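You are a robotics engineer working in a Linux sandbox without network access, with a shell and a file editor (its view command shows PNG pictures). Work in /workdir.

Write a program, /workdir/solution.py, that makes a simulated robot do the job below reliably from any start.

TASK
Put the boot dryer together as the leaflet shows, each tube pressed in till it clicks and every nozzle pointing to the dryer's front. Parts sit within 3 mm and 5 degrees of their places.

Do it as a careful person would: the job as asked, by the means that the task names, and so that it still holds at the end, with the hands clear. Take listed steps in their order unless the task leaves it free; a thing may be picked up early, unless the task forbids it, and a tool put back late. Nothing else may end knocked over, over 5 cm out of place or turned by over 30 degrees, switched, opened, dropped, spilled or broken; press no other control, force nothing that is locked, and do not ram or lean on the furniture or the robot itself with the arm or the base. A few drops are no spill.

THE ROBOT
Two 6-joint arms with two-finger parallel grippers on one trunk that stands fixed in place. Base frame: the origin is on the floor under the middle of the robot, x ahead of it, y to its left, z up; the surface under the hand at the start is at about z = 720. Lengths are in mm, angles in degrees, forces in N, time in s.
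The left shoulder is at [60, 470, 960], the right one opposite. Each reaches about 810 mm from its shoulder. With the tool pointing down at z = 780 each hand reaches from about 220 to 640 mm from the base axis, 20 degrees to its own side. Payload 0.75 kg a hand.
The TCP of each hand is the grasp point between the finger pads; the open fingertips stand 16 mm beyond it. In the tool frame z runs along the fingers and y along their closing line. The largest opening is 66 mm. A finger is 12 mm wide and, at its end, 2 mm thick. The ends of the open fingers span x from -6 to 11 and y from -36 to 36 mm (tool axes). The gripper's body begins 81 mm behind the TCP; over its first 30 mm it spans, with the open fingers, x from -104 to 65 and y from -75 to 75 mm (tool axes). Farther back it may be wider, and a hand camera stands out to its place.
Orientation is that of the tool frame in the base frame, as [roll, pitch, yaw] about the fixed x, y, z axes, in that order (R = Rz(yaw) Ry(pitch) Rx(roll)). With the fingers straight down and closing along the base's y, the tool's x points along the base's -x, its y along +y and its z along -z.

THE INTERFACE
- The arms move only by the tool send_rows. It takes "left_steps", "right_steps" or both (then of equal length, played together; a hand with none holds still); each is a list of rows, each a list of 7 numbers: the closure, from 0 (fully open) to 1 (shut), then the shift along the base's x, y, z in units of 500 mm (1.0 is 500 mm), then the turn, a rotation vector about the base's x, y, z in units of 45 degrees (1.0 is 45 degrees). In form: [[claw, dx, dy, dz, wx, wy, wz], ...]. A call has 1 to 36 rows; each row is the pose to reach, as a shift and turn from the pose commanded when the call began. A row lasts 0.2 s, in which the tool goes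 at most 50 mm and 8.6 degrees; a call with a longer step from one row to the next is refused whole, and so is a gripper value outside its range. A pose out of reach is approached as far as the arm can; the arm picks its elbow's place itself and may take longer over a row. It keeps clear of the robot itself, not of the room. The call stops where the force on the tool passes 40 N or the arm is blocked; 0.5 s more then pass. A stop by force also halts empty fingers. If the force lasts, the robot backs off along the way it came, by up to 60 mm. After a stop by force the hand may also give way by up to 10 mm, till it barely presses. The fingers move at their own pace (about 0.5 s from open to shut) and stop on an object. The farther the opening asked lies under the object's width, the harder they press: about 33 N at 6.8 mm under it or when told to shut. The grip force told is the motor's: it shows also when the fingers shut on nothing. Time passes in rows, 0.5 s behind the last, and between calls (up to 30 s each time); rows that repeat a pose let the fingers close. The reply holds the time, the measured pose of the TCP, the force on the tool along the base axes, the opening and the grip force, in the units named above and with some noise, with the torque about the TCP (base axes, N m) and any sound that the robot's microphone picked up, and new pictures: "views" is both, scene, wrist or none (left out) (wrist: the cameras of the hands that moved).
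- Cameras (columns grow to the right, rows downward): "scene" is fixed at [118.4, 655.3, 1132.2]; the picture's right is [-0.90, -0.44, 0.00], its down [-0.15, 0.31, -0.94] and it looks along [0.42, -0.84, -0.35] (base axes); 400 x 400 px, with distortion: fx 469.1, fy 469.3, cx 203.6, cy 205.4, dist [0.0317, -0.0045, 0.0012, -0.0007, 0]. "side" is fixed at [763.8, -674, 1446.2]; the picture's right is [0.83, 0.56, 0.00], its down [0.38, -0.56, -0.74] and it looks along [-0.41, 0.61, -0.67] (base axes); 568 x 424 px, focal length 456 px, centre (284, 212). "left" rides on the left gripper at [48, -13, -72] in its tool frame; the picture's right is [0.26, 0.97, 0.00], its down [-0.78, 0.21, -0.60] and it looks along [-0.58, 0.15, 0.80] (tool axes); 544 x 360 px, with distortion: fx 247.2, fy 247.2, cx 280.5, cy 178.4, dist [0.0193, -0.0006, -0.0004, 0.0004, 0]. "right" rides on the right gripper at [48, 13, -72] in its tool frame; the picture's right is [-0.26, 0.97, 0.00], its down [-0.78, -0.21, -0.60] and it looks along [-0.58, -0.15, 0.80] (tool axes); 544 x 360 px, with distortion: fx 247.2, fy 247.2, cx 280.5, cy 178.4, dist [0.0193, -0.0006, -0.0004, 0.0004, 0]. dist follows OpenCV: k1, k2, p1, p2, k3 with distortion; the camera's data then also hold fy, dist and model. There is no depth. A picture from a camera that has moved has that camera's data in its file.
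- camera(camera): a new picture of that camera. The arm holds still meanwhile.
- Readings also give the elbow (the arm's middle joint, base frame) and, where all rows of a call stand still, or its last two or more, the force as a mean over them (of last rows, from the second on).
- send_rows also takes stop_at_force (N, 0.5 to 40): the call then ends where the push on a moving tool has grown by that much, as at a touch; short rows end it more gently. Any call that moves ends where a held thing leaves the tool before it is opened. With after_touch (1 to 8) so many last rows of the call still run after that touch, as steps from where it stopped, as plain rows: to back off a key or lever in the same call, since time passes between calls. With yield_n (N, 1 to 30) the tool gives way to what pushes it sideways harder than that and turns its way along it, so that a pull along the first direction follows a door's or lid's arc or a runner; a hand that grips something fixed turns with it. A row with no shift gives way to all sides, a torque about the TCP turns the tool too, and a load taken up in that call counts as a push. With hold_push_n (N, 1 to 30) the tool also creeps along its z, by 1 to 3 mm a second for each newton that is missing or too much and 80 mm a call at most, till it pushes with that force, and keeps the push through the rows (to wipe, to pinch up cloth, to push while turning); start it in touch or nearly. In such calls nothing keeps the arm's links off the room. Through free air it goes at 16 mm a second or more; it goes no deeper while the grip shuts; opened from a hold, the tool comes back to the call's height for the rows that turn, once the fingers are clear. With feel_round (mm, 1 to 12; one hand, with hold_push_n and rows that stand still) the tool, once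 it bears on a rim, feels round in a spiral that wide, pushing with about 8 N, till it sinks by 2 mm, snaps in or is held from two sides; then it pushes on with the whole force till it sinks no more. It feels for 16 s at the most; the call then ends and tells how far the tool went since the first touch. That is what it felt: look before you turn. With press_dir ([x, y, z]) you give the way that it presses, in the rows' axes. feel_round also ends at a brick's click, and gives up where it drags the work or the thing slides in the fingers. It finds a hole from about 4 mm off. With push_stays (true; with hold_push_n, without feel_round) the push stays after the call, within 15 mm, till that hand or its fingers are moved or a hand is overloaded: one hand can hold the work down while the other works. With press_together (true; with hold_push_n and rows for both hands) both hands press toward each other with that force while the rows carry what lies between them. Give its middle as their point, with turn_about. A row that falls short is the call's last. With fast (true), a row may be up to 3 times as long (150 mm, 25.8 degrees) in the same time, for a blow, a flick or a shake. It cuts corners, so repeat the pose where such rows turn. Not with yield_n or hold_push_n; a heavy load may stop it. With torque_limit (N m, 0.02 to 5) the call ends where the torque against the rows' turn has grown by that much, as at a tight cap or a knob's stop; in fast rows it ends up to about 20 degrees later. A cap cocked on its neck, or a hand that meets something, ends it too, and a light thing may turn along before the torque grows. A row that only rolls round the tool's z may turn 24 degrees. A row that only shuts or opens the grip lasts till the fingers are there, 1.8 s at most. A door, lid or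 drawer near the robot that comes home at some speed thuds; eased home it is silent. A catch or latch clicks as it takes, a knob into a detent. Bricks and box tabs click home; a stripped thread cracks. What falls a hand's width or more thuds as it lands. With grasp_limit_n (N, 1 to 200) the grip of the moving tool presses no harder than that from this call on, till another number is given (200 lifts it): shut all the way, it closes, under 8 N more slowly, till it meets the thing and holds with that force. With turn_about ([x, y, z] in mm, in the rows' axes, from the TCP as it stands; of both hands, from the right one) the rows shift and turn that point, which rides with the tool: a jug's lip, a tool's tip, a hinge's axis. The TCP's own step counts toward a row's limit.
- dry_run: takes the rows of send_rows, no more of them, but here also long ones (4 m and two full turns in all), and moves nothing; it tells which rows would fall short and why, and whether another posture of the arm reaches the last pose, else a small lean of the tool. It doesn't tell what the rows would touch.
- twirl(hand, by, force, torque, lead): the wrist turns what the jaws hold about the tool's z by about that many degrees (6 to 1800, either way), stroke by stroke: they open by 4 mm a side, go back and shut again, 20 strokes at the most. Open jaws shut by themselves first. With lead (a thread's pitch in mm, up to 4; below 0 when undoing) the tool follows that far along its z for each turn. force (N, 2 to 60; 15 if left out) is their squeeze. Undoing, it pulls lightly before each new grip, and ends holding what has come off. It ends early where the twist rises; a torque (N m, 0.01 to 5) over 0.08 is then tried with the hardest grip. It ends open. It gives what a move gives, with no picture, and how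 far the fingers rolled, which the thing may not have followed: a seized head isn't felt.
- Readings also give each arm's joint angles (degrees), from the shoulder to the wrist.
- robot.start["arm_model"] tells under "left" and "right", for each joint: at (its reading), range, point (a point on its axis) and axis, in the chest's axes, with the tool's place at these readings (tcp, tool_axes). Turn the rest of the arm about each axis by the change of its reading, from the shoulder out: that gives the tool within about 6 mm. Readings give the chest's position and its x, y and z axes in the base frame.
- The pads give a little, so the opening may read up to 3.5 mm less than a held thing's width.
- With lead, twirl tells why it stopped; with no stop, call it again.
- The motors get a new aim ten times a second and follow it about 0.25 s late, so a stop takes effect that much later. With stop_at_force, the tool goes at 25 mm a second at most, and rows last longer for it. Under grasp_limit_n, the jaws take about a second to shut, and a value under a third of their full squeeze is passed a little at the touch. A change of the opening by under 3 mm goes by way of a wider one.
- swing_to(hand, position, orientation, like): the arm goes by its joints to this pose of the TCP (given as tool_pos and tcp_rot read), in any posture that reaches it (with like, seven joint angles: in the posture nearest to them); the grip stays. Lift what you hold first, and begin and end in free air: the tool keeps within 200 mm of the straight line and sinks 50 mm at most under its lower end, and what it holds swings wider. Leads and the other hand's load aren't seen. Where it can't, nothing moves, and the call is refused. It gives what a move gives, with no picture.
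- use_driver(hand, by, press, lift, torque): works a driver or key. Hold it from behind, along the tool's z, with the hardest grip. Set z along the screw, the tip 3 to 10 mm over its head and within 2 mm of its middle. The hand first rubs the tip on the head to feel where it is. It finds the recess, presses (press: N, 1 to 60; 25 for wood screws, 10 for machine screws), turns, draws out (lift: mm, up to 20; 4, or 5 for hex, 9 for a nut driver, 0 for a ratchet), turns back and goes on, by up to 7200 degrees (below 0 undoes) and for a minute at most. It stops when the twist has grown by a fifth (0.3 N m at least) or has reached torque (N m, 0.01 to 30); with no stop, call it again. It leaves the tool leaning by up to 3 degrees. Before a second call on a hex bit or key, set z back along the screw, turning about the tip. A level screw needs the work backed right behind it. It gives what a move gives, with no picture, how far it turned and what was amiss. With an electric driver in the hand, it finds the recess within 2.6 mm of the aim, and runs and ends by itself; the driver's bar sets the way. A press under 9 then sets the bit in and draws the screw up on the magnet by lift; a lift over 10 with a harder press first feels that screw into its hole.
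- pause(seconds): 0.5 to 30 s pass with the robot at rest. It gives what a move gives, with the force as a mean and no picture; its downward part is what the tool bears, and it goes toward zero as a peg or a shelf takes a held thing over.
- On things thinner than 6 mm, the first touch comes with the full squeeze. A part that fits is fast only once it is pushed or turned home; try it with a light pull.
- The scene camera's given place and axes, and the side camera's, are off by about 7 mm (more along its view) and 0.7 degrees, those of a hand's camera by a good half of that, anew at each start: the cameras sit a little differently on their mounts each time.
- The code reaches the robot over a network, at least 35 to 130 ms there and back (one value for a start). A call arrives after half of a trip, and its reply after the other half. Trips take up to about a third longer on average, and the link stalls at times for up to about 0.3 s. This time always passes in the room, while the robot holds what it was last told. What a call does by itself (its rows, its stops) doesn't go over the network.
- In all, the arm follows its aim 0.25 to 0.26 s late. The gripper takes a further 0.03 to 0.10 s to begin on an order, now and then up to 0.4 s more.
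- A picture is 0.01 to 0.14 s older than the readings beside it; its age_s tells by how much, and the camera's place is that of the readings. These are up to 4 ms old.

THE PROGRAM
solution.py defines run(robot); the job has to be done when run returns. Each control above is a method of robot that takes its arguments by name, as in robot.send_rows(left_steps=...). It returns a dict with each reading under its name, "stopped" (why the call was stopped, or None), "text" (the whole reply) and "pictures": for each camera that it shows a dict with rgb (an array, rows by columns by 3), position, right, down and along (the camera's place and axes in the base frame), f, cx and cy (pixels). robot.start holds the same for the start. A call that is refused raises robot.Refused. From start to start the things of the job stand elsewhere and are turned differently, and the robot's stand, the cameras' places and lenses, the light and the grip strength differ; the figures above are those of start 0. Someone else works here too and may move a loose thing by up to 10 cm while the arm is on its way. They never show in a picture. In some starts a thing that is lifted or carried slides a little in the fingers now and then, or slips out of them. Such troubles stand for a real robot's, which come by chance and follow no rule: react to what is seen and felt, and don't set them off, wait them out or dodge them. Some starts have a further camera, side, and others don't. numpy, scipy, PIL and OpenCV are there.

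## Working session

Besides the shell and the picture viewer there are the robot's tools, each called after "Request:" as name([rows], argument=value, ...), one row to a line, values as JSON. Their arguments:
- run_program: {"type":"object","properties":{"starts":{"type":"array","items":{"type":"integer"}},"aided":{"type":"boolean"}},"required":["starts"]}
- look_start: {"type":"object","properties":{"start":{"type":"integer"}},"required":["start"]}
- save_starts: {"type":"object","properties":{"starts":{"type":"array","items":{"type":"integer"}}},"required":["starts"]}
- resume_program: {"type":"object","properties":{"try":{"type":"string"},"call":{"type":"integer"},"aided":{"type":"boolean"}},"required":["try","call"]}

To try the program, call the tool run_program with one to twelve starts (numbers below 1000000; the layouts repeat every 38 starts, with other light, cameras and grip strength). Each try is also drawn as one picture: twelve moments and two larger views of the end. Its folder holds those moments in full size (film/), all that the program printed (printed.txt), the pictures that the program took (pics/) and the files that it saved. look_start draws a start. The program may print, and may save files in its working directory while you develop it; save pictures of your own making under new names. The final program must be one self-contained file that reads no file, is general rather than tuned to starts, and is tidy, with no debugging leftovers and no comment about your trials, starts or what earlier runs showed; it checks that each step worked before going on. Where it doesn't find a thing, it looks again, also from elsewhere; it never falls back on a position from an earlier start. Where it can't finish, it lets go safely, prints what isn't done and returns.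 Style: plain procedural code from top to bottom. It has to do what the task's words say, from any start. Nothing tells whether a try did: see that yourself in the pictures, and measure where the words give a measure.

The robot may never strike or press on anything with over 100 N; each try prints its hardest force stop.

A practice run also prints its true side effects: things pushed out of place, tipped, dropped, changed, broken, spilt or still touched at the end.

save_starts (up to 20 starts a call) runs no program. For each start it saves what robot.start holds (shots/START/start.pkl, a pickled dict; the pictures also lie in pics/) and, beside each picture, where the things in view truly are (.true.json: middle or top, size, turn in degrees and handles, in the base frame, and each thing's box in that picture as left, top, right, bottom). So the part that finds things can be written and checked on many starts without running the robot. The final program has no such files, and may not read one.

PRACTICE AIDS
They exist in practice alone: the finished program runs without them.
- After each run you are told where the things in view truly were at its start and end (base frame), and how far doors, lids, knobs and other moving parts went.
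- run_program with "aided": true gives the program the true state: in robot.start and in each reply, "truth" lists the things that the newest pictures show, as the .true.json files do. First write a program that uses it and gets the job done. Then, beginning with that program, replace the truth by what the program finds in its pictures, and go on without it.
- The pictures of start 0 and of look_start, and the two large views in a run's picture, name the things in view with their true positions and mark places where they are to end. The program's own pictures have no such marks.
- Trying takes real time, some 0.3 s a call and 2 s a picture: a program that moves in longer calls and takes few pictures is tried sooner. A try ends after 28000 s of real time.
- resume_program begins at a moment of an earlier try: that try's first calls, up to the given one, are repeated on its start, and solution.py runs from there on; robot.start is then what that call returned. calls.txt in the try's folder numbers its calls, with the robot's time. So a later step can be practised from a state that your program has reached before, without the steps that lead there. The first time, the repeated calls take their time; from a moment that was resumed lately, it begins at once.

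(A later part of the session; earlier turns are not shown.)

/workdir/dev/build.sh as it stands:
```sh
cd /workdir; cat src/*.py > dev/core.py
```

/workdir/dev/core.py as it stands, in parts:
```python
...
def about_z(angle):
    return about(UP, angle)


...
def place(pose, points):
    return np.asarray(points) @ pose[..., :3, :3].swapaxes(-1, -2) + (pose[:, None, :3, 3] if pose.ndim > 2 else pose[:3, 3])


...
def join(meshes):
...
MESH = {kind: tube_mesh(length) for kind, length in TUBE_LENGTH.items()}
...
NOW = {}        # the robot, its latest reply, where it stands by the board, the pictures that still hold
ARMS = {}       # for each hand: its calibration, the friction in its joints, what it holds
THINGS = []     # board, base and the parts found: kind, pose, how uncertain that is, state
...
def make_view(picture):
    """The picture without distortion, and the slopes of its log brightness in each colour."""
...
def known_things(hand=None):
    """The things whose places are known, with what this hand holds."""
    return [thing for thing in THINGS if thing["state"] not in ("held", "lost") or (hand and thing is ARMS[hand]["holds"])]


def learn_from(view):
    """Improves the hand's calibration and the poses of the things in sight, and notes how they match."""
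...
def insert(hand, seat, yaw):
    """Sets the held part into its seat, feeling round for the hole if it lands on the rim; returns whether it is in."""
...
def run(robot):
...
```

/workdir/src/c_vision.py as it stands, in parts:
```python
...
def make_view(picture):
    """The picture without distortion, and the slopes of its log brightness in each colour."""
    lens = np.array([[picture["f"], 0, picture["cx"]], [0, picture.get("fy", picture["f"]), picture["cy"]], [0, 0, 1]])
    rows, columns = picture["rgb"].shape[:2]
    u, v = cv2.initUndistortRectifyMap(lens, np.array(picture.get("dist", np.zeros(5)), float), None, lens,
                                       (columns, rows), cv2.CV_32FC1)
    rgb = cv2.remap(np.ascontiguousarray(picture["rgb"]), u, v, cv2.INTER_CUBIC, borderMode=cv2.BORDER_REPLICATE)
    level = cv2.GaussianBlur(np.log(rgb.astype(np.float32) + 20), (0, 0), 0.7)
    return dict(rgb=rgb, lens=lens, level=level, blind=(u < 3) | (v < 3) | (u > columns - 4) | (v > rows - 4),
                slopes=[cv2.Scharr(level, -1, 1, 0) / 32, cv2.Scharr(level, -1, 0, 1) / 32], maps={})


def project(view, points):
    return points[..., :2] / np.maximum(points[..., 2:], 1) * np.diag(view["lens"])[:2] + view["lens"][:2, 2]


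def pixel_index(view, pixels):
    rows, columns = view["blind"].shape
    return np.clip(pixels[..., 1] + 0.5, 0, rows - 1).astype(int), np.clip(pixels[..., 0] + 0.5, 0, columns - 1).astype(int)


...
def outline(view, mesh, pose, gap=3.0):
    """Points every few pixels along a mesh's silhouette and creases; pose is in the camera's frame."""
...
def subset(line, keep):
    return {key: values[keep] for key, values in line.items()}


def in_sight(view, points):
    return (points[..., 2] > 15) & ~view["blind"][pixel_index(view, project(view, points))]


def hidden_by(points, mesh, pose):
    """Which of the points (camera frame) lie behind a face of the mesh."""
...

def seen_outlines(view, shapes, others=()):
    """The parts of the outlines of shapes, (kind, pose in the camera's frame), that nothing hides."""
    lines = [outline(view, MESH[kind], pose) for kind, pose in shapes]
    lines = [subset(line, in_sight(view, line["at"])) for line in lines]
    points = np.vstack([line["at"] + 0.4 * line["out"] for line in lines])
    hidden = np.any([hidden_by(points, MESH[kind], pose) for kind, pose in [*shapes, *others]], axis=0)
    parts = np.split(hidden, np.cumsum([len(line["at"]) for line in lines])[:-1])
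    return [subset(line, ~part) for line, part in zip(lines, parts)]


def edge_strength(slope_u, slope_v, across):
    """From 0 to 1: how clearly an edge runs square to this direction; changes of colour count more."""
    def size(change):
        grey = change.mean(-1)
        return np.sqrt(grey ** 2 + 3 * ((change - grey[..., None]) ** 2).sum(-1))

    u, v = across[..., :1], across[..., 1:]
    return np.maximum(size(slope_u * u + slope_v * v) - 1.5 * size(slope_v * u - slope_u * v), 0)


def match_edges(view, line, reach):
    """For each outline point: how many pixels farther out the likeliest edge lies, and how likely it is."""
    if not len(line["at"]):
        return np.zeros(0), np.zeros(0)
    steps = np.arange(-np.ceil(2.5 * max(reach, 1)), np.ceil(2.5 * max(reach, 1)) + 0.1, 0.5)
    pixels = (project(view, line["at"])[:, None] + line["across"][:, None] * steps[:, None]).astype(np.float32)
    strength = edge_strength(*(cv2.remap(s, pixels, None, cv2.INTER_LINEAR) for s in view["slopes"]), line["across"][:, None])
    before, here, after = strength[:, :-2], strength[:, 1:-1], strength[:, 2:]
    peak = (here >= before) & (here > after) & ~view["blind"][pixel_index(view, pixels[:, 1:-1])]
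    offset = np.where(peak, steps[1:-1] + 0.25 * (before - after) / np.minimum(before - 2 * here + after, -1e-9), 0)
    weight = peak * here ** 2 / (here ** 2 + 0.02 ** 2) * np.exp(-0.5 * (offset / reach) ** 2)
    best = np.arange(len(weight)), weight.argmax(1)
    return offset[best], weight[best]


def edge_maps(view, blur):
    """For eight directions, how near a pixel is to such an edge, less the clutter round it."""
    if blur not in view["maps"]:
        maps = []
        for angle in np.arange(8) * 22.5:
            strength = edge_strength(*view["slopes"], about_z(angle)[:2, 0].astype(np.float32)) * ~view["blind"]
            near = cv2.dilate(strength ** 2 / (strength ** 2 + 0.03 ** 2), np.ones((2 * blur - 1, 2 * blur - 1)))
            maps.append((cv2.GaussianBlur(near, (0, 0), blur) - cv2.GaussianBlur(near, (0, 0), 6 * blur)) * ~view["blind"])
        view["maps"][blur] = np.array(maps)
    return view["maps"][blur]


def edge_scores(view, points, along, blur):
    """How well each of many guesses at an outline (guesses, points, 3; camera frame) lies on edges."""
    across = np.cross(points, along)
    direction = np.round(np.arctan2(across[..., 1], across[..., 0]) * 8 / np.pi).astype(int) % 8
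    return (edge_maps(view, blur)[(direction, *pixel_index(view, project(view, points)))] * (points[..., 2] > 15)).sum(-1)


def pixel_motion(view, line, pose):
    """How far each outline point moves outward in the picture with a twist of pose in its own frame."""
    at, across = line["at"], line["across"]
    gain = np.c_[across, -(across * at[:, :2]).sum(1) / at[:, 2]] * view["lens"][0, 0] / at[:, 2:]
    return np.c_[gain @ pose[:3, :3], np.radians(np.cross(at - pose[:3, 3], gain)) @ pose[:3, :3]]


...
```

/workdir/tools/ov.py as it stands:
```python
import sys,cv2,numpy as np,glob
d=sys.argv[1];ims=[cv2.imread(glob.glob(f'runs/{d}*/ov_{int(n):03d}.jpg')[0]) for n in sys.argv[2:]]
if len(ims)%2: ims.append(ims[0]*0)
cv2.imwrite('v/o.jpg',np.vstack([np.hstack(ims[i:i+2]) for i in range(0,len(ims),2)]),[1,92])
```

```bash
cd /workdir; cut -c1-200 runs/012_start4/dbg.txt | sed -n '150,374p' | grep -v "mv " | cut -c1-170 | awk 'NR>60'; python tools/ov.py 012 27 29 33 37
```

```text
   #126 look l  [-0.0 -0.0 0.0 0.0 0.0 -0.0] lo*:0.14/160(-2,4,15 t4/5) te:0.55/37 or:0.99/16
   #128 look l  [0.1 0.0 0.0 -0.0 -0.0 0.0] bo:0.61/56 lo*:0.41/197(-0,3,15 t0/8) or:0.54/62(-0,0,1 y-0.1) or:0.88/54
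   #128 look l  [0.1 0.0 0.0 -0.0 -0.0 0.0] bo:0.61/56 lo*:0.43/203(1,-3,15 t6/8) or:0.54/62(-0,0,1 y-0.1) or:0.88/54
   #128 look l  [0.1 0.0 0.0 -0.0 -0.0 0.0] bo:0.60/57 lo*:0.30/224(-0,3,15 t0/8) or:0.53/62(-0,0,1 y-0.1) or:0.88/54
 !! FAILED is_there view long@[54.8 320.0 0.0]
   #130 look l  [0.1 -0.1 -0.1 -0.0 -0.0 0.0] bo:0.76/72 ba:0.27/117(-0,0,-0 y-0.0) lo*:0.40/197(-1,4,15 t0/8) or:0.36/73(-0,0,1 y-0.1) or:0.88/68(-1,1,1 y-0.2) te:0.94/4
   #130 look l  [0.1 -0.1 -0.1 -0.0 -0.0 0.0] bo:0.76/72 ba:0.27/117(-0,0,-0 y-0.0) lo*:0.42/213(1,-3,15 t8/8) or:0.36/73(-0,0,1 y-0.1) or:0.88/68(-1,1,1 y-0.2) te:0.94/4
   #130 look l  [0.1 -0.1 -0.1 -0.0 -0.0 0.0] bo:0.74/73 ba:0.27/118(-0,0,-0 y-0.0) lo*:0.32/218(-1,4,15 t0/8) or:0.35/75(-0,0,1 y-0.1) or:0.88/68(-1,1,1 y-0.2) te:0.94/4
 !! FAILED is_there view long@[54.8 320.0 0.0]
   #130 look l  [0.1 -0.0 -0.1 -0.0 -0.0 0.0] bo:0.76/72 ba:0.27/116(-0,0,-0 y-0.0) lo*:0.40/197(-1,4,15 t0/8) or:0.36/73(-0,0,1 y-0.1) or:0.88/68(-1,1,1 y-0.2) te:0.95/4
   #130 look l  [0.1 0.0 -0.2 -0.0 0.0 0.0] bo:0.80/63 ba:0.20/129(-0,0,-0 y-0.0) lo*:0.40/197(-1,4,15 t0/8) or:0.56/43 or:0.88/68(-1,1,1 y-0.2) te:0.95/42
 !! FAILED is_there view base@[-0.2 0.1 -0.0]
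 < hover left seat[41.9 -74.9 58.2] 10 = False [-0.6 0.1 32.5] 
> let_go left cpu 384
   #133 look l  [0.0 -0.0 0.1 -0.0 -0.0 -0.0] bo:0.72/50 lo:0.25/195(-79,106,152 t0/91) or:0.73/38 or:0.88/55 te:0.86/20
   #133 look l  [0.0 0.0 0.1 -0.0 -0.0 -0.0] bo:0.72/51 lo:0.21/195(-79,106,152 t0/91) or:0.74/34 or:0.88/55 te:0.86/20
   #133 look l  [0.0 -0.0 0.1 -0.0 -0.0 -0.0] bo:0.74/43 lo:0.26/195(-79,106,152 t0/91) or:0.82/16 or:0.88/55 te:0.86/20
 !! FAILED is_there view long@[41.3 -74.8 90.8]
> survey 2 cpu 388
> look_over [-0.2 0.1 30.0] -82.41 cpu 388
   #136 look l  [0.2 0.2 0.1 0.0 -0.1 0.0] bo:0.78/191 or:0.72/58 te:0.66/40 or:0.83/46 te:0.73/59
> look_over [-0.2 0.1 30.0] -12.41 cpu 390
   #139 look l  [0.1 -0.1 -0.1 -0.0 -0.0 0.0] bo:0.66/145 sh:0.68/58 or:0.75/47 te:0.76/51 lo:0.79/99(-1,-0,1) te:0.71/101(0,-0,0 y0.4 t1/0)
 < best_guess base = [[-0.1 0.1 -0.1]y0t0 0.76]  
 < best_guess long = [[53.6 323.7 0.7]y0t2 0.10]  
 < best_guess long = [[166.0 264.5 6.9]y105t91 0.41]  
> look_over [0.0 0.0 30.0] 0 cpu 417
   #142 look l  [0.0 0.0 -0.1 -0.1 0.0 0.0] bo:0.83/95 ba:0.78/473(-0,0,-0 y0.0) sh:0.80/21 or:0.78/101(1,-1,0 y-1.2) lo:0.79/118(-1,-0,1) sh:0.61/44 te:0.74/21
 < best_guess long = [[53.1 324.2 0.8]y0t3 0.16]  
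 < best_guess long = [[166.8 264.6 5.4]y59t92 0.37]  
> look_over [90.0 130.0 30.0] -20 cpu 459
   #145 look l  [-0.1 -0.1 0.1 0.0 0.0 -0.1] bo:0.87/86 ba:0.78/309(-0,0,-0 y0.0) sh:0.90/99(-0,-0,1)
 < best_guess long = [[56.4 323.5 1.0]y0t1 0.08]  
 < best_guess long = [[164.1 264.0 9.2]y45t92 0.42]  
> look_over [90.0 -130.0 30.0] 20 cpu 514
   #149 look r  [0.3 0.1 -0.1 -0.0 -0.1 -0.1] bo:0.82/176 ba:0.74/236(-0,0,-0 y0.0) or:0.72/145(0,-1,0 y-1.1) te:0.76/118(1,-1,-0 y0.5)
 < best_guess long = [[56.4 323.5 1.0]y0t1 0.08]  
 < best_guess long = [[54.6 -140.7 18.3]y86t90 0.61]  
 < survey 2 = True  
> take plan(1.7 left long@[-60.4 214.8 0.0] h56 t50 rel30) cpu 576
   #152 look l  [0.3 -0.3 0.1 -0.1 -0.0 0.0] bo:0.90/22 sh:0.84/72(-0,-0,0) lo:0.91/119(-1,-0,1) sh:0.80/108(-1,0,0)
   #154 look l  [0.0 -0.3 -0.2 -0.0 0.0 0.0] bo:0.87/48 ba:0.66/38 sh:0.64/99(-0,-0,0) lo:0.62/189(-1,-0,1) sh:0.57/65(-1,0,0)
   #158 look l  [-0.3 -0.4 0.3 -0.0 -0.0 -0.0] bo:0.84/47 ba:0.86/20 sh:0.69/76(-1,-0,0) lo:0.55/193(-1,0,1) sh:0.61/63(-1,0,0)
   #158 look l  [-0.1 -0.2 0.1 -0.0 0.0 -0.0] bo:0.85/48 ba:0.87/20 sh:0.69/77(-1,-0,0) lo:0.62/184(1,1,-0) sh:0.59/63(-1,0,0)
   #161 look l  [0.1 -0.0 -0.2 -0.1 -0.0 -0.0] bo:0.84/34 sh:0.71/79(-1,-0,0) lo:0.74/162(1,1,-0) sh:0.64/59
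   #163 look l  [0.2 -0.2 -0.1 -0.0 0.0 -0.0] bo:0.93/29 sh:0.67/50 lo*:0.79/129(0,1,-1) sh:0.69/64(-1,0,0)
   #165 look l  [-0.1 -0.0 -0.1 0.0 0.1 0.0] bo:0.92/36 sh:0.65/77(-1,-0,0) lo*:0.78/149(0,0,-1) sh:0.66/92(-1,0,0)
> set_down plan(1.7 left long@[-60.0 215.7 -1.1] h56 t50 rel30) cpu 585
 < choose_seat left plan(1.7 left long@[-60.0 215.7 -1.1] h56 t50 rel30) = [seat[42.0 -74.8 58.2] 310]  
   #167 look l  [-0.0 -0.0 0.0 -0.0 -0.0 -0.0] lo*:0.77/145(1,-0,-0 t2/2)
   #169 look l  [0.1 -0.1 0.2 0.0 -0.0 -0.0] ba:0.95/40 lo:0.96/39 lo*:0.77/146(0,0,-1)
   #173 look l  [0.1 -0.2 0.2 -0.0 -0.0 -0.0] ba:0.89/56 lo:0.95/44 lo*:0.77/145(1,0,-1)
 !! FAILED settle left [40.1 -74.1 135.6]y161t130 0.70 0.50
 < hover left seat[42.0 -74.8 58.2] 310 = False [-1.0 2.0 17.2] 
 < choose_seat left plan(1.7 left long@[-60.0 215.7 -1.1] h56 t50 rel30) = [seat[41.9 -74.6 58.2] 310]  
   #181 look l  [0.0 0.0 0.0 -0.0 -0.0 0.0] lo:0.96/32 lo*:0.75/146(1,-0,-1 t0/1)
   #186 look l  [0.1 -0.2 0.2 -0.0 -0.0 -0.0] ba:0.89/55 lo:0.95/42 lo*:0.77/146(1,1,-1 t0/1)
   #192 look l  [0.2 0.0 0.1 0.0 -0.0 0.0] ba:0.81/75(-0,0,-0 y0.1) lo:0.95/45 lo*:0.79/145(1,0,-1 t0/1)
   #198 look l  [0.1 0.2 0.1 -0.0 -0.0 0.0] ba:0.75/95(-0,0,-0 y0.1) lo:0.95/47 lo*:0.78/145(1,-0,-1)
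 < hover left seat[41.9 -74.6 58.2] 310 = True [-0.9 -0.4 20.4] 
 < lower left seat[41.8 -74.6 58.2] 310 = -0.29 [1.3 -0.4 -0.3] 
 < insert left seat[41.8 -74.6 58.2] 310 = True [1.3 -0.4 -0.3] 
> let_go left cpu 596
   #212 look l  [0.1 0.1 0.1 -0.0 -0.0 0.1] ba:0.80/122(-0,0,-0 y0.1) lo:0.92/52 or:0.88/32 lo:0.77/178(-0,0,-1)
 < fill seat[41.8 -75.0 58.2] long = long@[42.2 -74.7 58.4]  
> fill seat[41.6 75.4 58.1] long cpu 597
 < fill seat[41.6 75.4 58.1] long = None  
END cpu 607
```

View /workdir/v/o.jpg

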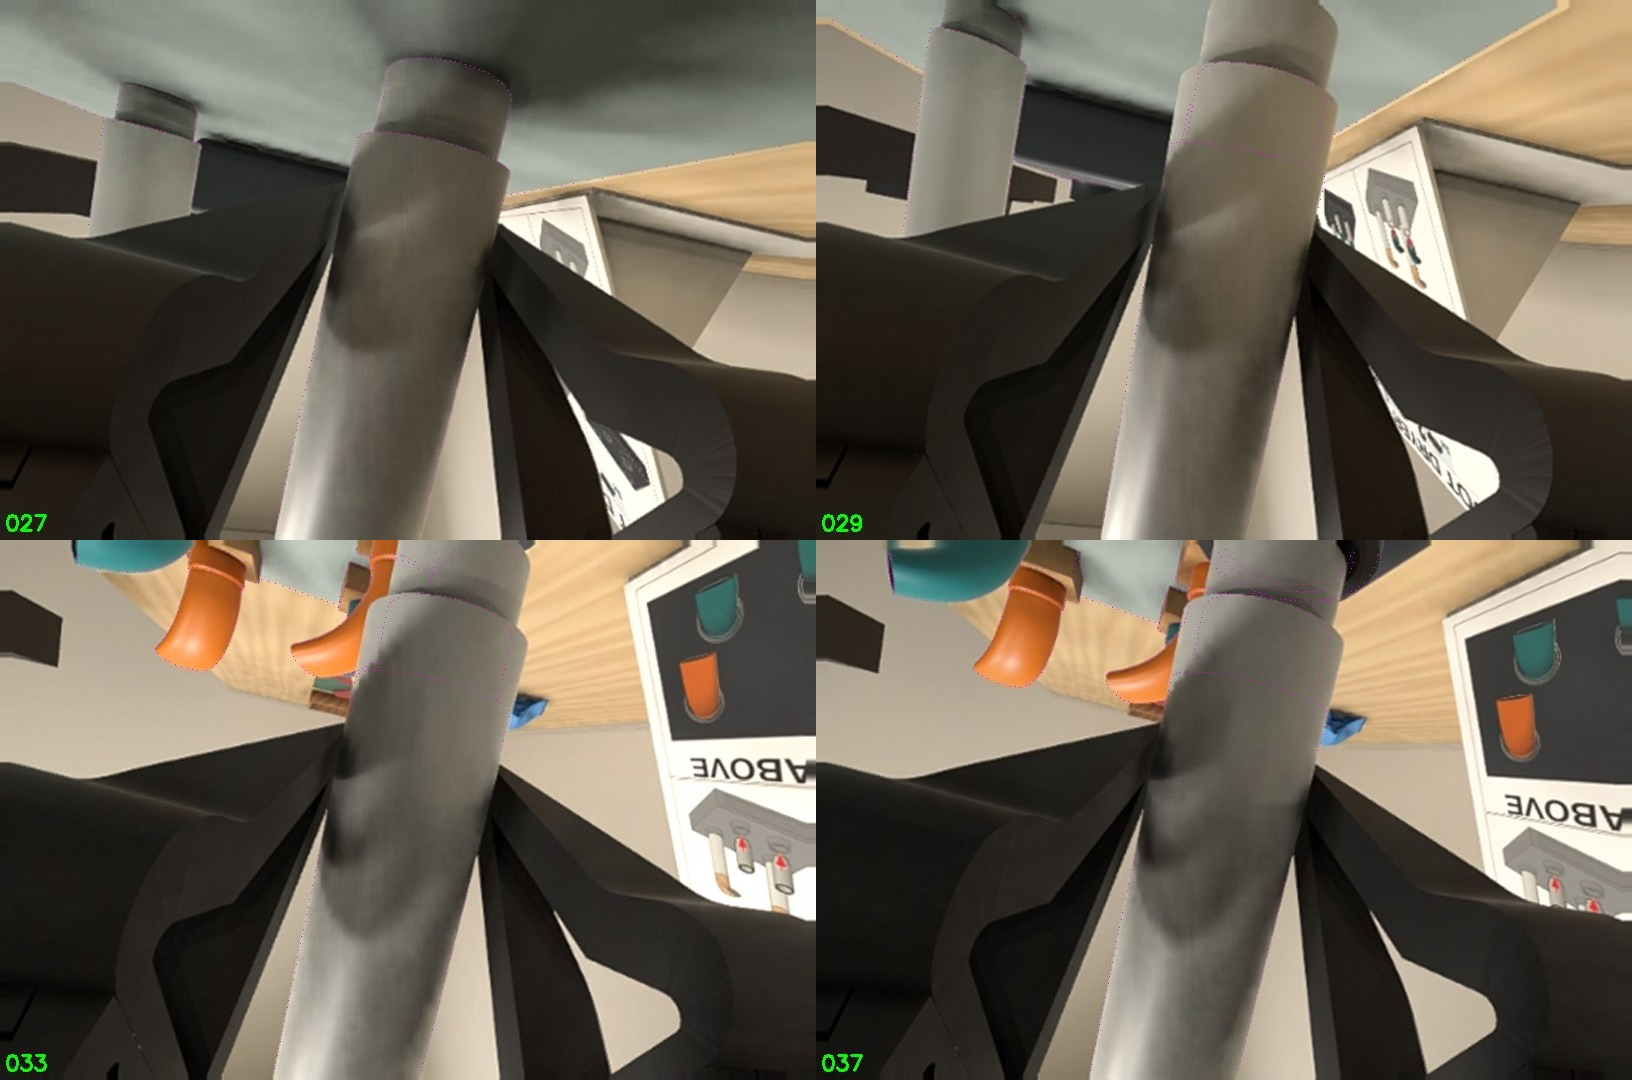

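```bash
cd /workdir; sed -n '/#163 look/,$p' runs/012_start4/dbg.txt | cut -c1-170; ls -l --time-style=full-iso runs/005_start4/calls.txt runs/005_start9/calls.txt runs/007_start4/calls.txt runs/007_start9/calls.txt; for r in 005_start4 005_start9 007_start4 007_start9; do ls -lt --time-style=full-iso runs/$r | sed -n '2p;$p'; tail -1 runs/$r/calls.txt; done; python -c "
import json;d=json.load(open('shots/4/pics/000_scene.true.json'));print(json.dumps(d)[:2500])"
```

```text
   #163 look l  [0.2 -0.2 -0.1 -0.0 0.0 -0.0] bo:0.93/29 sh:0.67/50 lo*:0.79/129(0,1,-1) sh:0.69/64(-1,0,0)
    #164 mv l 739.6 9 [412.0 247.5 823.1] F [6.2 -6.8 -8.4] w 36.0 q [ 53  30 112 -62  58 134]  
   #165 look l  [-0.1 -0.0 -0.1 0.0 0.1 0.0] bo:0.92/36 sh:0.65/77(-1,-0,0) lo*:0.78/149(0,0,-1) sh:0.66/92(-1,0,0)
> set_down plan(1.7 left long@[-60.0 215.7 -1.1] h56 t50 rel30) cpu 585
 < choose_seat left plan(1.7 left long@[-60.0 215.7 -1.1] h56 t50 rel30) = [seat[42.0 -74.8 58.2] 310]  
    #166 mv l 748.7 14 [457.4 43.6 1002.2] F [-2.0 2.7 -5.0] w 36.0 q [ 55  22  81 -37  43  59]  
   #167 look l  [-0.0 -0.0 0.0 -0.0 -0.0 -0.0] lo*:0.77/145(1,-0,-0 t2/2)
    #168 mv l 751.1 7 [517.2 -42.8 886.5] F [-6.9 10.7 1.1] w 36.0 q [ 55  52  53 -39  41  60]  
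   #169 look l  [0.1 -0.1 0.2 0.0 -0.0 -0.0] ba:0.95/40 lo:0.96/39 lo*:0.77/146(0,0,-1)
    #170 mv l 753.2 2 [521.3 -44.7 875.1] F [-10.4 16.3 0.9] w 36.0 q [ 55  54  51 -41  41  63]  
    #171 mv l 754.2 2 [520.5 -45.2 875.0] F [12.1 -17.6 -5.5] w 36.0 q [ 56  54  52 -42  41  64]  
    #172 mv l 755.2 2 [518.7 -43.1 874.2] F [11.3 -17.6 -6.1] w 36.0 q [ 56  53  53 -42  41  64]  
   #173 look l  [0.1 -0.2 0.2 -0.0 -0.0 -0.0] ba:0.89/56 lo:0.95/44 lo*:0.77/145(1,0,-1)
    #174 mv l 756.7 2 [519.6 -44.0 872.0] F [1.3 -3.3 3.8] w 36.0 q [ 56  54  53 -43  40  66]  
    #175 mv l 757.7 2 [518.2 -41.6 859.2] F [-9.7 15.8 1.7] w 36.0 q [ 56  54  53 -42  41  65]  
    #176 mv l 758.7 2 [518.1 -46.4 866.2] F [4.3 -7.3 -3.1] w 36.0 q [ 56  54  52 -43  41  65]  
    #177 mv l 759.7 2 [517.8 -42.4 858.5] F [12.5 -18.9 -5.6] w 36.0 q [ 56  54  53 -43  40  66]  
    #178 mv l 760.7 2 [518.3 -42.2 859.8] F [-0.4 0.4 -6.7] w 36.0 q [ 56  54  53 -43  40  66]  
 !! FAILED settle left [40.1 -74.1 135.6]y161t130 0.70 0.50
 < hover left seat[42.0 -74.8 58.2] 310 = False [-1.0 2.0 17.2] 
 < choose_seat left plan(1.7 left long@[-60.0 215.7 -1.1] h56 t50 rel30) = [seat[41.9 -74.6 58.2] 310]  
    #179 mv l 763.3 4 [521.2 -45.9 892.6] F [0.5 0.5 -7.1] w 36.0 q [ 56  53  49 -40  44  62]  
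    #180 mv l 764.3 2 [519.0 -45.6 895.3] F [12.4 -20.3 -4.4] w 36.0 q [ 56  52  51 -40  43  62]  
   #181 look l  [0.0 0.0 0.0 -0.0 -0.0 0.0] lo:0.96/32 lo*:0.75/146(1,-0,-1 t0/1)
    #182 mv l 766.5 3 [517.8 -43.8 879.5] F [1.0 -1.9 3.7] w 36.0 q [ 56  53  52 -41  42  64]  
    #183 mv l 767.5 2 [517.3 -43.1 873.6] F [-8.8 11.5 2.5] w 36.0 q [ 56  53  52 -41  42  64]  
    #184 mv l 768.5 2 [519.3 -43.7 873.2] F [-8.2 12.6 1.6] w 36.0 q [ 56  54  52 -42  41  64]  
    #185 mv l 769.5 2 [518.8 -43.4 874.4] F [-10.5 17.5 1.4] w 36.0 q [ 56  54  52 -42  42  65]  
   #186 look l  [0.1 -0.2 0.2 -0.0 -0.0 -0.0] ba:0.89/55 lo:0.95/42 lo*:0.77/146(1,1,-1 t0/1)
    #187 mv l 770.9 2 [519.3 -45.5 869.4] F [2.4 -3.6 2.5] w 36.0 q [ 56  54  52 -42  41  65]  
    #188 mv l 771.9 2 [519.7 -42.4 861.1] F [-2.4 4.4 2.4] w 36.0 q [ 56  55  52 -43  41  66]  
    #189 mv l 772.9 2 [518.6 -43.2 860.3] F [2.2 -2.6 -6.0] w 36.0 q [ 56  55  52 -42  41  66]  
    #190 mv l 773.9 2 [519.6 -43.2 861.9] F [5.6 -7.6 -6.6] w 36.0 q [ 56  55  52 -43  41  66]  
    #191 mv l 774.9 2 [519.3 -44.9 866.8] F [10.3 -15.2 -6.8] w 36.0 q [ 56  54  52 -43  41  66]  
   #192 look l  [0.2 0.0 0.1 0.0 -0.0 0.0] ba:0.81/75(-0,0,-0 y0.1) lo:0.95/45 lo*:0.79/145(1,0,-1 t0/1)
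    #193 mv l 776.3 2 [519.0 -43.6 866.2] F [5.7 -6.8 0.4] w 36.0 q [ 56  54  52 -43  41  66]  
    #194 mv l 777.3 2 [519.2 -43.4 866.2] F [2.4 -3.3 2.2] w 36.0 q [ 56  54  52 -44  41  67]  
    #195 mv l 778.3 2 [518.0 -42.1 861.0] F [-9.5 14.5 3.0] w 36.0 q [ 56  55  52 -43  42  66]  
    #196 mv l 779.3 2 [519.9 -44.0 864.0] F [-4.2 5.9 0.6] w 36.0 q [ 56  55  52 -44  41  67]  
    #197 mv l 780.3 2 [518.3 -44.4 862.6] F [0.9 -1.2 -6.1] w 36.0 q [ 56  55  52 -43  42  66]  
   #198 look l  [0.1 0.2 0.1 -0.0 -0.0 0.0] ba:0.75/95(-0,0,-0 y0.1) lo:0.95/47 lo*:0.78/145(1,-0,-1)
 < hover left seat[41.9 -74.6 58.2] 310 = True [-0.9 -0.4 20.4] 
    #199 mv l 781.8 2 [519.4 -43.6 862.9] F [-1.4 3.2 3.5] w 36.0 q [ 56  55  52 -45  41  68]  
    #200 mv l 782.8 2 [518.8 -42.9 860.6] F [3.0 -3.1 2.9] w 36.0 q [ 56  55  53 -45  41  69]  
    #201 mv l 783.8 2 [519.0 -42.9 858.7] F [1.9 -3.2 2.6] w 36.0 q [ 56  55  53 -46  41  69]  
    #202 mv l 784.8 2 [518.9 -43.0 855.4] F [-1.2 2.2 2.4] w 36.0 q [ 56  55  53 -46  40  70]  
    #203 mv l 785.8 2 [517.9 -42.6 849.1] F [-8.7 12.7 2.7] w 36.0 q [ 56  56  53 -46  40  70]  
    #204 mv l 786.8 2 [518.4 -43.2 848.2] F [-0.7 1.0 4.8] w 36.0 q [ 56  56  53 -46  40  70]  
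    #205 mv l 787.8 2 [518.4 -43.0 846.3] F [1.3 -1.8 3.1] w 36.0 q [ 56  56  53 -47  40  71]  
    #206 mv l 788.8 2 [518.5 -43.4 843.6] F [-0.1 -1.0 4.2] w 36.0 q [ 56  56  53 -47  40  71]  
    #207 mv l 789.8 2 [518.9 -43.5 843.1] F [-2.0 1.6 5.6] w 36.0 q [ 56  56  53 -47  40  71]  
    #208 mv l 790.8 2 [519.9 -43.3 842.1] F [-4.4 5.8 6.7] w 36.0 q [ 56  57  53 -48  39  72]  !! ['heard: snap']
    #209 mv l 791.5 1 [519.9 -43.3 842.1] F [1.4 -2.2 5.4] w 36.0 q [ 56  57  53 -48  39  72]  
 < lower left seat[41.8 -74.6 58.2] 310 = -0.29 [1.3 -0.4 -0.3] 
 < insert left seat[41.8 -74.6 58.2] 310 = True [1.3 -0.4 -0.3] 
> let_go left cpu 596
    #210 mv l 792.9 3 [518.5 -43.9 840.4] F [-3.5 6.2 3.5] w 66.0 q [ 56  57  53 -47  39  72]  
    #211 mv l 794.9 7 [472.5 -29.3 881.7] F [10.2 -15.4 -5.3] w 66.0 q [ 59  45  68 -51  40  78]  
   #212 look l  [0.1 0.1 0.1 -0.0 -0.0 0.1] ba:0.80/122(-0,0,-0 y0.1) lo:0.92/52 or:0.88/32 lo:0.77/178(-0,0,-1)
 < fill seat[41.8 -75.0 58.2] long = long@[42.2 -74.7 58.4]  
> fill seat[41.6 75.4 58.1] long cpu 597
 < fill seat[41.6 75.4 58.1] long = None  
    #213 mv l 813.0 33 [279.5 468.4 1140.3] F [5.5 -0.5 4.9] w 66.0 q [  0 -35 107   0  92   1]  
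END cpu 607
-rw-r--r-- 1 agent agent 2265 1970-01-01 00:00:00.000000000 +0000 runs/005_start4/calls.txt
-rw-r--r-- 1 agent agent 2266 1970-01-01 00:00:00.000000000 +0000 runs/005_start9/calls.txt
-rw-r--r-- 1 agent agent 3375 1970-01-01 00:00:00.000000000 +0000 runs/007_start4/calls.txt
-rw-r--r-- 1 agent agent 3378 1970-01-01 00:00:00.000000000 +0000 runs/007_start9/calls.txt
drwxr-xr-x 2 agent agent     4096 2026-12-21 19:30:41.856688510 +0000 film
-rw-r--r-- 1 agent agent  1131954 1970-01-01 00:00:00.000000000 +0000 film.png
111 153.2 s send_rows
drwxr-xr-x 2 agent agent     4096 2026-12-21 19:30:48.584688742 +0000 film
-rw-r--r-- 1 agent agent  1252675 1970-01-01 00:00:00.000000000 +0000 film.png
111 155.7 s send_rows
drwxr-xr-x 2 agent agent    4096 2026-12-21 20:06:15.596762048 +0000 film
-rw-r--r-- 1 agent agent 1086820 1970-01-01 00:00:00.000000000 +0000 film.png
163 166.3 s send_rows
drwxr-xr-x 2 agent agent    4096 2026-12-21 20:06:16.408762076 +0000 film
-rw-r--r-- 1 agent agent 1234757 1970-01-01 00:00:00.000000000 +0000 film.png
163 170.3 s send_rows
{"time_s": 0.0, "things": [{"name": "orange nozzle", "centre": [511.0, -205.0, 781.0], "size": [42.0, 71.0, 95.0], "yaw": -55.0, "tilt": 0, "foot_top_z": [734.0, 829.0], "box": [256, 262, 290, 305]}, {"name": "orange nozzle", "centre": [402.0, -315.0, 781.0], "size": [42.0, 71.0, 95.0], "yaw": -30.0, "tilt": 0, "foot_top_z": [734.0, 829.0], "box": [242, 307, 281, 357]}, {"name": "teal nozzle", "centre": [520.0, -294.0, 774.0], "size": [42.0, 53.0, 81.0], "yaw": -140.0, "tilt": 0, "foot_top_z": [734.0, 815.0], "box": [300, 281, 338, 336]}, {"name": "teal nozzle", "centre": [403.0, -192.0, 774.0], "size": [42.0, 53.0, 81.0], "yaw": -115.0, "tilt": 0, "foot_top_z": [734.0, 815.0], "box": [193, 274, 228, 322]}, {"name":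 "long dryer tube", "centre": [525.0, 340.0, 809.0], "size": [37.0, 37.0, 157.0], "yaw": -90.0, "tilt": 0, "foot_top_z": [731.0, 888.0], "box": [141, 168, 156, 230]}, {"name": "long dryer tube", "centre": [410.0, 235.0, 809.0], "size": [37.0, 37.0, 157.0], "yaw": -90.0, "tilt": 0, "foot_top_z": [731.0, 888.0], "box": [109, 178, 128, 249]}, {"name": "short dryer tube", "centre": [525.0, 235.0, 777.0], "size": [37.0, 37.0, 92.0], "yaw": -90.0, "tilt": 0, "foot_top_z": [731.0, 823.0], "box": [157, 201, 173, 230]}, {"name": "short dryer tube", "centre": [410.0, 340.0, 777.0], "size": [37.0, 37.0, 92.0], "yaw": -90.0, "tilt": 0, "foot_top_z": [731.0, 823.0], "box": [97, 197, 111, 237]}, {"name": "boot dryer base", "centre": [470.0, 20.0, 769.0], "size": [250.0, 170.0, 76.0], "yaw": -90.0, "tilt": 0, "foot_top_z": [731.0, 807.0], "box": [123, 222, 258, 304]}, {"name": "boot dryer work board", "centre": [440.0, 20.0, 735.0], "size": [780.0, 320.0, 31.0], "yaw": -90.0, "tilt": 0, "foot_top_z": [720.0, 751.0], "box": [45, 220, 400, 412]}]}
```

View /workdir/runs/012_start4/film.png

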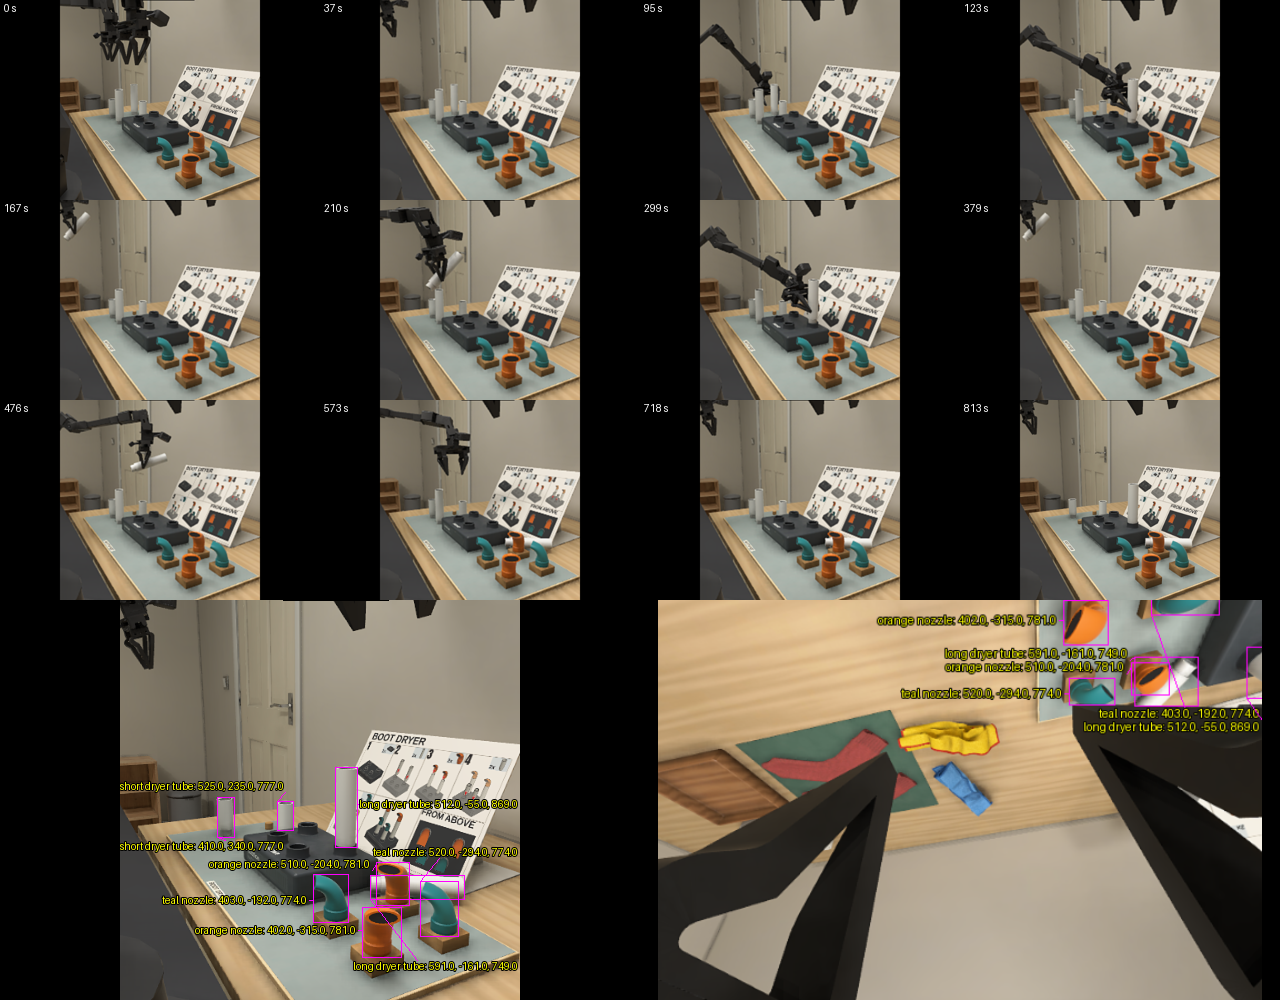

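```bash
cd /workdir; cat tools/lock_test.py | head -30; cat dev/fr2.py | head -60; cat > dev/replay.py <<'E'
import sys,pickle,glob,cv2,numpy as np
sys.path.insert(0,'/workdir/dev')
import core as S,harness as H
class Spy: pass
def load(run,n,state=True):
    d=pickle.load(open(glob.glob(f'/workdir/runs/{run}*/st_{int(n):03d}.pkl')[0],'rb'))
    if state:
        S.THINGS[:]=d['THINGS'];S.ARMS.update(d['ARMS']);S.NOW.update(stand=d['stand'],reply=d['reply'],clicks=0)
    rgb=cv2.imdecode(d['jpg'],1);v=d['view'];L=v['lens']
    view=S.make_view(dict(rgb=rgb,f=L[0,0],fy=L[1,1],cx=L[0,2],cy=L[1,2]))
    view.update(v);view['blind']=np.unpackbits(d['blind'])[:rgb.shape[0]*rgb.shape[1]].reshape(rgb.shape[:2]).astype(bool)
    view['holds']=d['ARMS'][v['hand']]['holds']
    spy=Spy();spy.truth=d['truth'];spy.board=d['board']
    return view,spy
def line(view,spy):
    return ' '.join(f"{t['kind'][:2]}{'*' if t['state']=='held' else ''}:{t['match']:.2f}/{t['count']}"+(H.err(S,spy,t) if t['count']>60 else '') for t in S.known_things(view['hand']) if t.get('count',0)>15)
E
cat > /tmp/prof.py <<'E'
import sys;sys.path.insert(0,'/workdir/dev')
from replay import *
import cProfile,pstats,time
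def go():
    for n in (17,21,27,142,154,165,173,198,212):
        v,spy=load('012',n);t=time.process_time();S.learn_from(v);print(n,round(time.process_time()-t,2),line(v,spy))
cProfile.run('go()','/tmp/p');pstats.Stats('/tmp/p').sort_stats('tottime').print_stats(18)
E
python /tmp/prof.py | cut -c1-200; env | grep -i thread; python -c "import numpy;numpy.show_config()" | grep -i -A3 '"blas"'
```

```text
import sys,pickle,json,time;sys.path.insert(0,'/workdir/dev')
from core import *
np.set_printoptions(suppress=True,precision=0,linewidth=220)
for s in map(int,sys.argv[1:]):
    d=pickle.load(open(f'shots/{s}/start.pkl','rb'));b=[t for t in json.load(open(f'shots/{s}/pics/000_scene.true.json'))['things'] if t['name']=='boot dryer base'][0]['centre'];o=''
    NOW['reply']=d
    for h in SIDE:
        set_up_arm(h);m,_=calibrate_mount(h,make_view(d['pictures'][h]));res=[]
        for e in ((0,0,0),(35,-25,1),(-30,50,-1),(-25,-30,3)):
            set_up_arm(h);ARMS[h]['mount']=m
            NOW['stand']=inv(frame(about_z(e[2]),(b[0]+e[0],b[1]+e[1],731.5)))
            THINGS[:]=[dict(kind='board',pose=np.eye(4),state='loose',doubt=spread(*[.001]*6)),dict(kind='base',pose=np.eye(4),state='loose',doubt=spread(.5,.5,.1,.05,.05,.2))]
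            v=learn_from(hand_view(h,d['pictures'][h]));res.append((v['tool'][:3,3],v['sure'],THINGS[0]['match'],THINGS[1]['match']))
        o+=f" | {h[0]} n{THINGS[0]['count']+THINGS[1]['count']:4d} "+' '.join(f"{norm(p-res[0][0]):3.0f}{'+' if su else '?'}{a:.1f},{c:.1f}" for p,su,a,c in res)
    print(f'{s:2d}',o,flush=True)
from kin import *
from scipy.optimize import least_squares
exec(open('/workdir/dev/kerr.py').read().split("VS=pickle.load(open('dev/vs.pkl','rb'))")[1].split('for run,b')[0])
for run in ['005_start4','005_start9']:
  L=pickle.load(open(f'/workdir/runs/{run}/log.pkl','rb'))
  for h in SIDE:
    D=[]
    for a,b in zip(L,L[1:]):
        if b['h']==h and b['tag']=='fr':
            r=b['r'];q=joints(r,h);ax,pt,R,p=chain(h,q);J=np.vstack([np.radians(np.cross(ax,p-pt)).T,ax.T]);pm,Rm=pose(r,h);pc,Rc=b['cmd'][h]
            D.append((J,np.r_[pc-pm,rv(Rc@Rm.T)],grav(h,q),Rm,q-joints(a['r'],h)))
    wt=np.array([1,1,1,4,4,4])
    def res(x):
        o=[]
        for J,e,g,Rm,dq in D:
            f=np.linalg.solve(J,e-np.r_[x[6:9],Rm@x[9:12]])
            f0=np.where(np.abs(dq)>.15,np.sign(dq)*x[:6],np.clip(f,-np.abs(x[:6]),np.abs(x[:6])))
            o.append(J@(f-f0)*wt)
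        return np.concatenate(o)
    s=least_squares(res,np.r_[.1,.7,.5,.2,.3,.1,np.zeros(6)],loss='soft_l1');print(run,h,s.x.round(2),(s.fun.reshape(-1,6)/wt).std(0).round(2))
    if h=='left':
        r=s.fun.reshape(-1,6)/wt
        for k in range(12): print('    ',r[k].round(1),D[k][4].round(1))
17 2.12 bo:0.81/100 ba:0.72/212(-0,-0,0 y0.0) lo:0.93/96(-1,1,1) or:0.83/22 lo:0.75/83(-1,-1,1) or:0.73/16
21 0.82 bo:0.90/27 ba:0.65/28 lo:0.70/204(-0,-0,1) lo:0.75/44 sh:0.81/28
27 1.65 bo:0.84/25 lo*:0.74/160(-0,-1,-0) lo:0.80/56
142 0.75 bo:0.83/95 ba:0.78/473(-0,0,-0 y0.0) sh:0.80/21 or:0.78/101(1,-1,0 y-1.2) lo:0.79/118(-1,-0,1) sh:0.61/44 te:0.74/21
154 0.43 bo:0.87/48 ba:0.66/38 sh:0.64/99(-0,-0,0) lo:0.62/189(-1,-0,1) sh:0.57/65(-1,0,0)
165 1.11 bo:0.92/36 sh:0.65/77(-1,-0,0) lo*:0.78/149(0,0,-1) sh:0.66/92(-1,0,0)
173 0.78 ba:0.89/56 lo:0.95/44 lo*:0.77/145(1,0,-1)
198 0.81 ba:0.75/95(-0,0,-0 y0.1) lo:0.95/47 lo*:0.78/145(1,-0,-1)
212 1.69 ba:0.80/122(-0,0,-0 y0.1) lo:0.92/52 or:0.88/32 lo:0.77/178(-0,0,-1)
Mon Dec 21 22:26:11 2026    /tmp/p

         1017756 function calls (1017699 primitive calls) in 6.989 seconds

   Ordered by: internal time
   List reduced from 312 to 18 due to restriction <18>

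   ncalls  tottime  percall  cumtime  percall filename:lineno(function)
    17509    1.277    0.000    1.277    0.000 {method 'reduce' of 'numpy.ufunc' objects}
      664    0.461    0.001    1.585    0.002 /workdir/dev/core.py:381(hidden_by)
      664    0.318    0.000    1.139    0.002 /workdir/dev/core.py:355(outline)
       73    0.298    0.004    0.298    0.004 {GaussianBlur}
      696    0.280    0.000    1.209    0.002 /workdir/dev/core.py:413(size)
     1992    0.227    0.000    0.227    0.000 {method 'nonzero' of 'numpy.ndarray' objects}
      986    0.175    0.000    0.193    0.000 /workdir/dev/core.py:337(project)
        6    0.167    0.028    2.122    0.354 /workdir/dev/core.py:462(likeliest_twist)
    21875    0.155    0.000    0.155    0.000 {method 'astype' of 'numpy.ndarray' objects}
      348    0.151    0.000    1.360    0.004 /workdir/dev/core.py:411(edge_strength)
      565    0.121    0.000    0.442    0.001 /workdir/dev/core.py:421(match_edges)
      641    0.121    0.000    0.121    0.000 {remap}
     5976    0.117    0.000    0.343    0.000 /workdir/dev/core.py:16(unit)


    "blas": {
      "name": "scipy-openblas",
      "found": true,
      "version": "0.3.30",
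numpy/__config__.py:155: UserWarning: Install `pyyaml` for better output
  warnings.warn("Install `pyyaml` for better output", stacklevel=1)
```

```bash
cd /workdir; cp -r src src_v1; python - <<'E'
import re
p='src/c_vision.py';s=open(p).read()
s=s.replace('''    """The picture without distortion, and the slopes of its log brightness in each colour."""''','''    """The picture without distortion, and the slopes of its log brightness, in which changes of colour count more."""''')
s=s.replace('''    return dict(rgb=rgb, lens=lens, level=level, blind=(u < 3) | (v < 3) | (u > columns - 4) | (v > rows - 4),
                slopes=[cv2.Scharr(level, -1, 1, 0) / 32, cv2.Scharr(level, -1, 0, 1) / 32], maps={})''','''    mixed = cv2.transform(level, np.sqrt(3) * (np.eye(3) - 2 / 9))
    return dict(rgb=rgb, lens=lens, level=level, blind=(u < 3) | (v < 3) | (u > columns - 4) | (v > rows - 4),
                slopes=[cv2.Scharr(mixed, -1, 1, 0) / 32, cv2.Scharr(mixed, -1, 0, 1) / 32], maps={})''')
old=s[s.index('def edge_strength'):s.index('def match_edges')]
s=s.replace(old,'''def slope_products(slope_u, slope_v):
    return [np.einsum("...k,...k", a, b) for a, b in ((slope_u, slope_u), (slope_u, slope_v), (slope_v, slope_v))]


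def edge_strength(products, u, v):
    """How clearly an edge runs square to the direction (u, v)."""
    uu, uv, vv = products
    square = u * u * uu + 2 * u * v * uv + v * v * vv
    return np.maximum(np.sqrt(np.abs(square)) - 1.5 * np.sqrt(np.abs(uu + vv - square)), 0)


''')
s=s.replace('''    strength = edge_strength(*(cv2.remap(s, pixels, None, cv2.INTER_LINEAR) for s in view["slopes"]), line["across"][:, None])
''','''    products = slope_products(*(cv2.remap(slope, pixels, None, cv2.INTER_LINEAR) for slope in view["slopes"]))
    strength = edge_strength(products, *line["across"].T[..., None])
''')
old=s[s.index('def edge_maps'):s.index('def pixel_motion')]
s=s.replace(old,'''def edge_maps(view, blur):
    """For eight directions, how near a pixel is to such an edge, less the clutter round it."""
    if blur not in view["maps"]:
        maps, products = [], slope_products(*view["slopes"])
        for angle in np.arange(8) * 22.5:
            strength = edge_strength(products, *about_z(angle)[:2, 0].tolist()) * ~view["blind"]
            near = cv2.dilate(strength ** 2 / (strength ** 2 + 0.03 ** 2), np.ones((2 * blur - 1, 2 * blur - 1)))
            clutter = cv2.blur(cv2.blur(near, (14 * blur + 1,) * 2), (14 * blur + 1,) * 2)
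            maps.append((cv2.GaussianBlur(near, (0, 0), blur) - clutter) * ~view["blind"])
        view["maps"][blur] = np.array(maps)
    return view["maps"][blur]


def edge_scores(view, points, along, blur):
    """How well each of many guesses at an outline (guesses, points, 3; camera frame) lies on edges."""
    (x, y, z), (dx, dy, dz) = (np.moveaxis(vectors.astype(np.float32), -1, 0) for vectors in (points, along))
    direction = np.rint(np.arctan2(z * dx - x * dz, y * dz - z * dy) * (8 / np.pi)).astype(int) & 7
    return (edge_maps(view, blur)[(direction, *pixel_index(view, project(view, points)))] * (z > 15)).sum(-1)


''')
old=s[s.index('def seen_outlines'):s.index('def slope_products')]
s=s.replace(old,'''def in_picture(view, kind, pose):
    """Whether any of a thing, with this pose in the camera's frame, may lie within the picture's bounds."""
    points = place(pose, MESH[kind]["points"]) @ view["lens"].T
    bounds = np.array(view["blind"].shape[::-1]) * points[:, 2:]
    return (points[:, :2] > 0).any(0).all() and (points[:, :2] < bounds).any(0).all() and points[:, 2].max() > 15


def seen_outlines(view, shapes, others=()):
    """The parts of the outlines of shapes, (kind, pose in the camera's frame), that nothing hides."""
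    lines = [outline(view, MESH[kind], pose) for kind, pose in shapes]
    lines = [subset(line, in_sight(view, line["at"])) for line in lines]
    points = np.vstack([line["at"] + 0.4 * line["out"] for line in lines])
    hidden = np.zeros(len(points), bool)
    for kind, pose in [*shapes, *others]:
        if in_picture(view, kind, pose):
            hidden |= hidden_by(points, MESH[kind], pose)
    parts = np.split(hidden, np.cumsum([len(line["at"]) for line in lines])[:-1])
    return [subset(line, ~part) for line, part in zip(lines, parts)]


''')
open(p,'w').write(s)
E
sh dev/build.sh; OPENBLAS_NUM_THREADS=1 python /tmp/prof.py | cut -c1-200 | head -32; python -c "import threadpoolctl"
```

```text
17 0.93 bo:0.80/100 ba:0.72/212(-0,-0,0 y0.0) lo:0.93/96(-1,1,1) or:0.83/22 lo:0.75/83(-1,-1,1) or:0.73/16
21 0.46 bo:0.90/27 ba:0.65/28 lo:0.70/204(-0,-0,1) lo:0.75/44 sh:0.81/28
27 0.71 bo:0.84/25 lo*:0.74/160(-0,-1,-0) lo:0.80/56
142 0.4 bo:0.83/95 ba:0.78/473(-0,0,-0 y0.0) sh:0.80/21 or:0.78/101(1,-1,0 y-1.2) lo:0.79/118(-1,-0,1) sh:0.61/44 te:0.74/21
154 0.33 bo:0.87/48 ba:0.66/38 sh:0.64/99(-0,-0,0) lo:0.62/189(-1,-0,1) sh:0.57/65(-1,0,0)
165 0.64 bo:0.92/36 sh:0.65/77(-1,-0,0) lo*:0.78/149(0,0,-1) sh:0.66/92(-1,0,0)
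173 0.33 ba:0.89/56 lo:0.95/44 lo*:0.77/145(1,0,-1)
198 0.31 ba:0.75/95(-0,0,-0 y0.1) lo:0.95/47 lo*:0.78/145(1,-0,-1)
212 0.67 ba:0.80/122(-0,0,-0 y0.1) lo:0.92/52 or:0.88/32 lo:0.77/178(-0,0,-1)
Mon Dec 21 22:27:44 2026    /tmp/p

         942067 function calls (942010 primitive calls) in 5.020 seconds

   Ordered by: internal time
   List reduced from 320 to 18 due to restriction <18>

   ncalls  tottime  percall  cumtime  percall filename:lineno(function)
    16882    0.380    0.000    0.380    0.000 {method 'reduce' of 'numpy.ufunc' objects}
      468    0.372    0.001    1.252    0.003 /workdir/dev/core.py:382(hidden_by)
      664    0.294    0.000    1.067    0.002 /workdir/dev/core.py:356(outline)
     1600    0.253    0.000    0.253    0.000 {method 'nonzero' of 'numpy.ndarray' objects}
      986    0.153    0.000    0.170    0.000 /workdir/dev/core.py:338(project)
        6    0.146    0.024    0.654    0.109 /workdir/dev/core.py:476(likeliest_twist)
      565    0.119    0.000    0.315    0.001 /workdir/dev/core.py:433(match_edges)
    19295    0.106    0.000    0.106    0.000 {method 'astype' of 'numpy.ndarray' objects}
      641    0.104    0.000    0.104    0.000 {remap}
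      348    0.103    0.000    0.103    0.000 /workdir/dev/core.py:426(edge_strength)
  File "<string>", line 1, in <module>
    import threadpoolctl
ModuleNotFoundError: No module named 'threadpoolctl'
```

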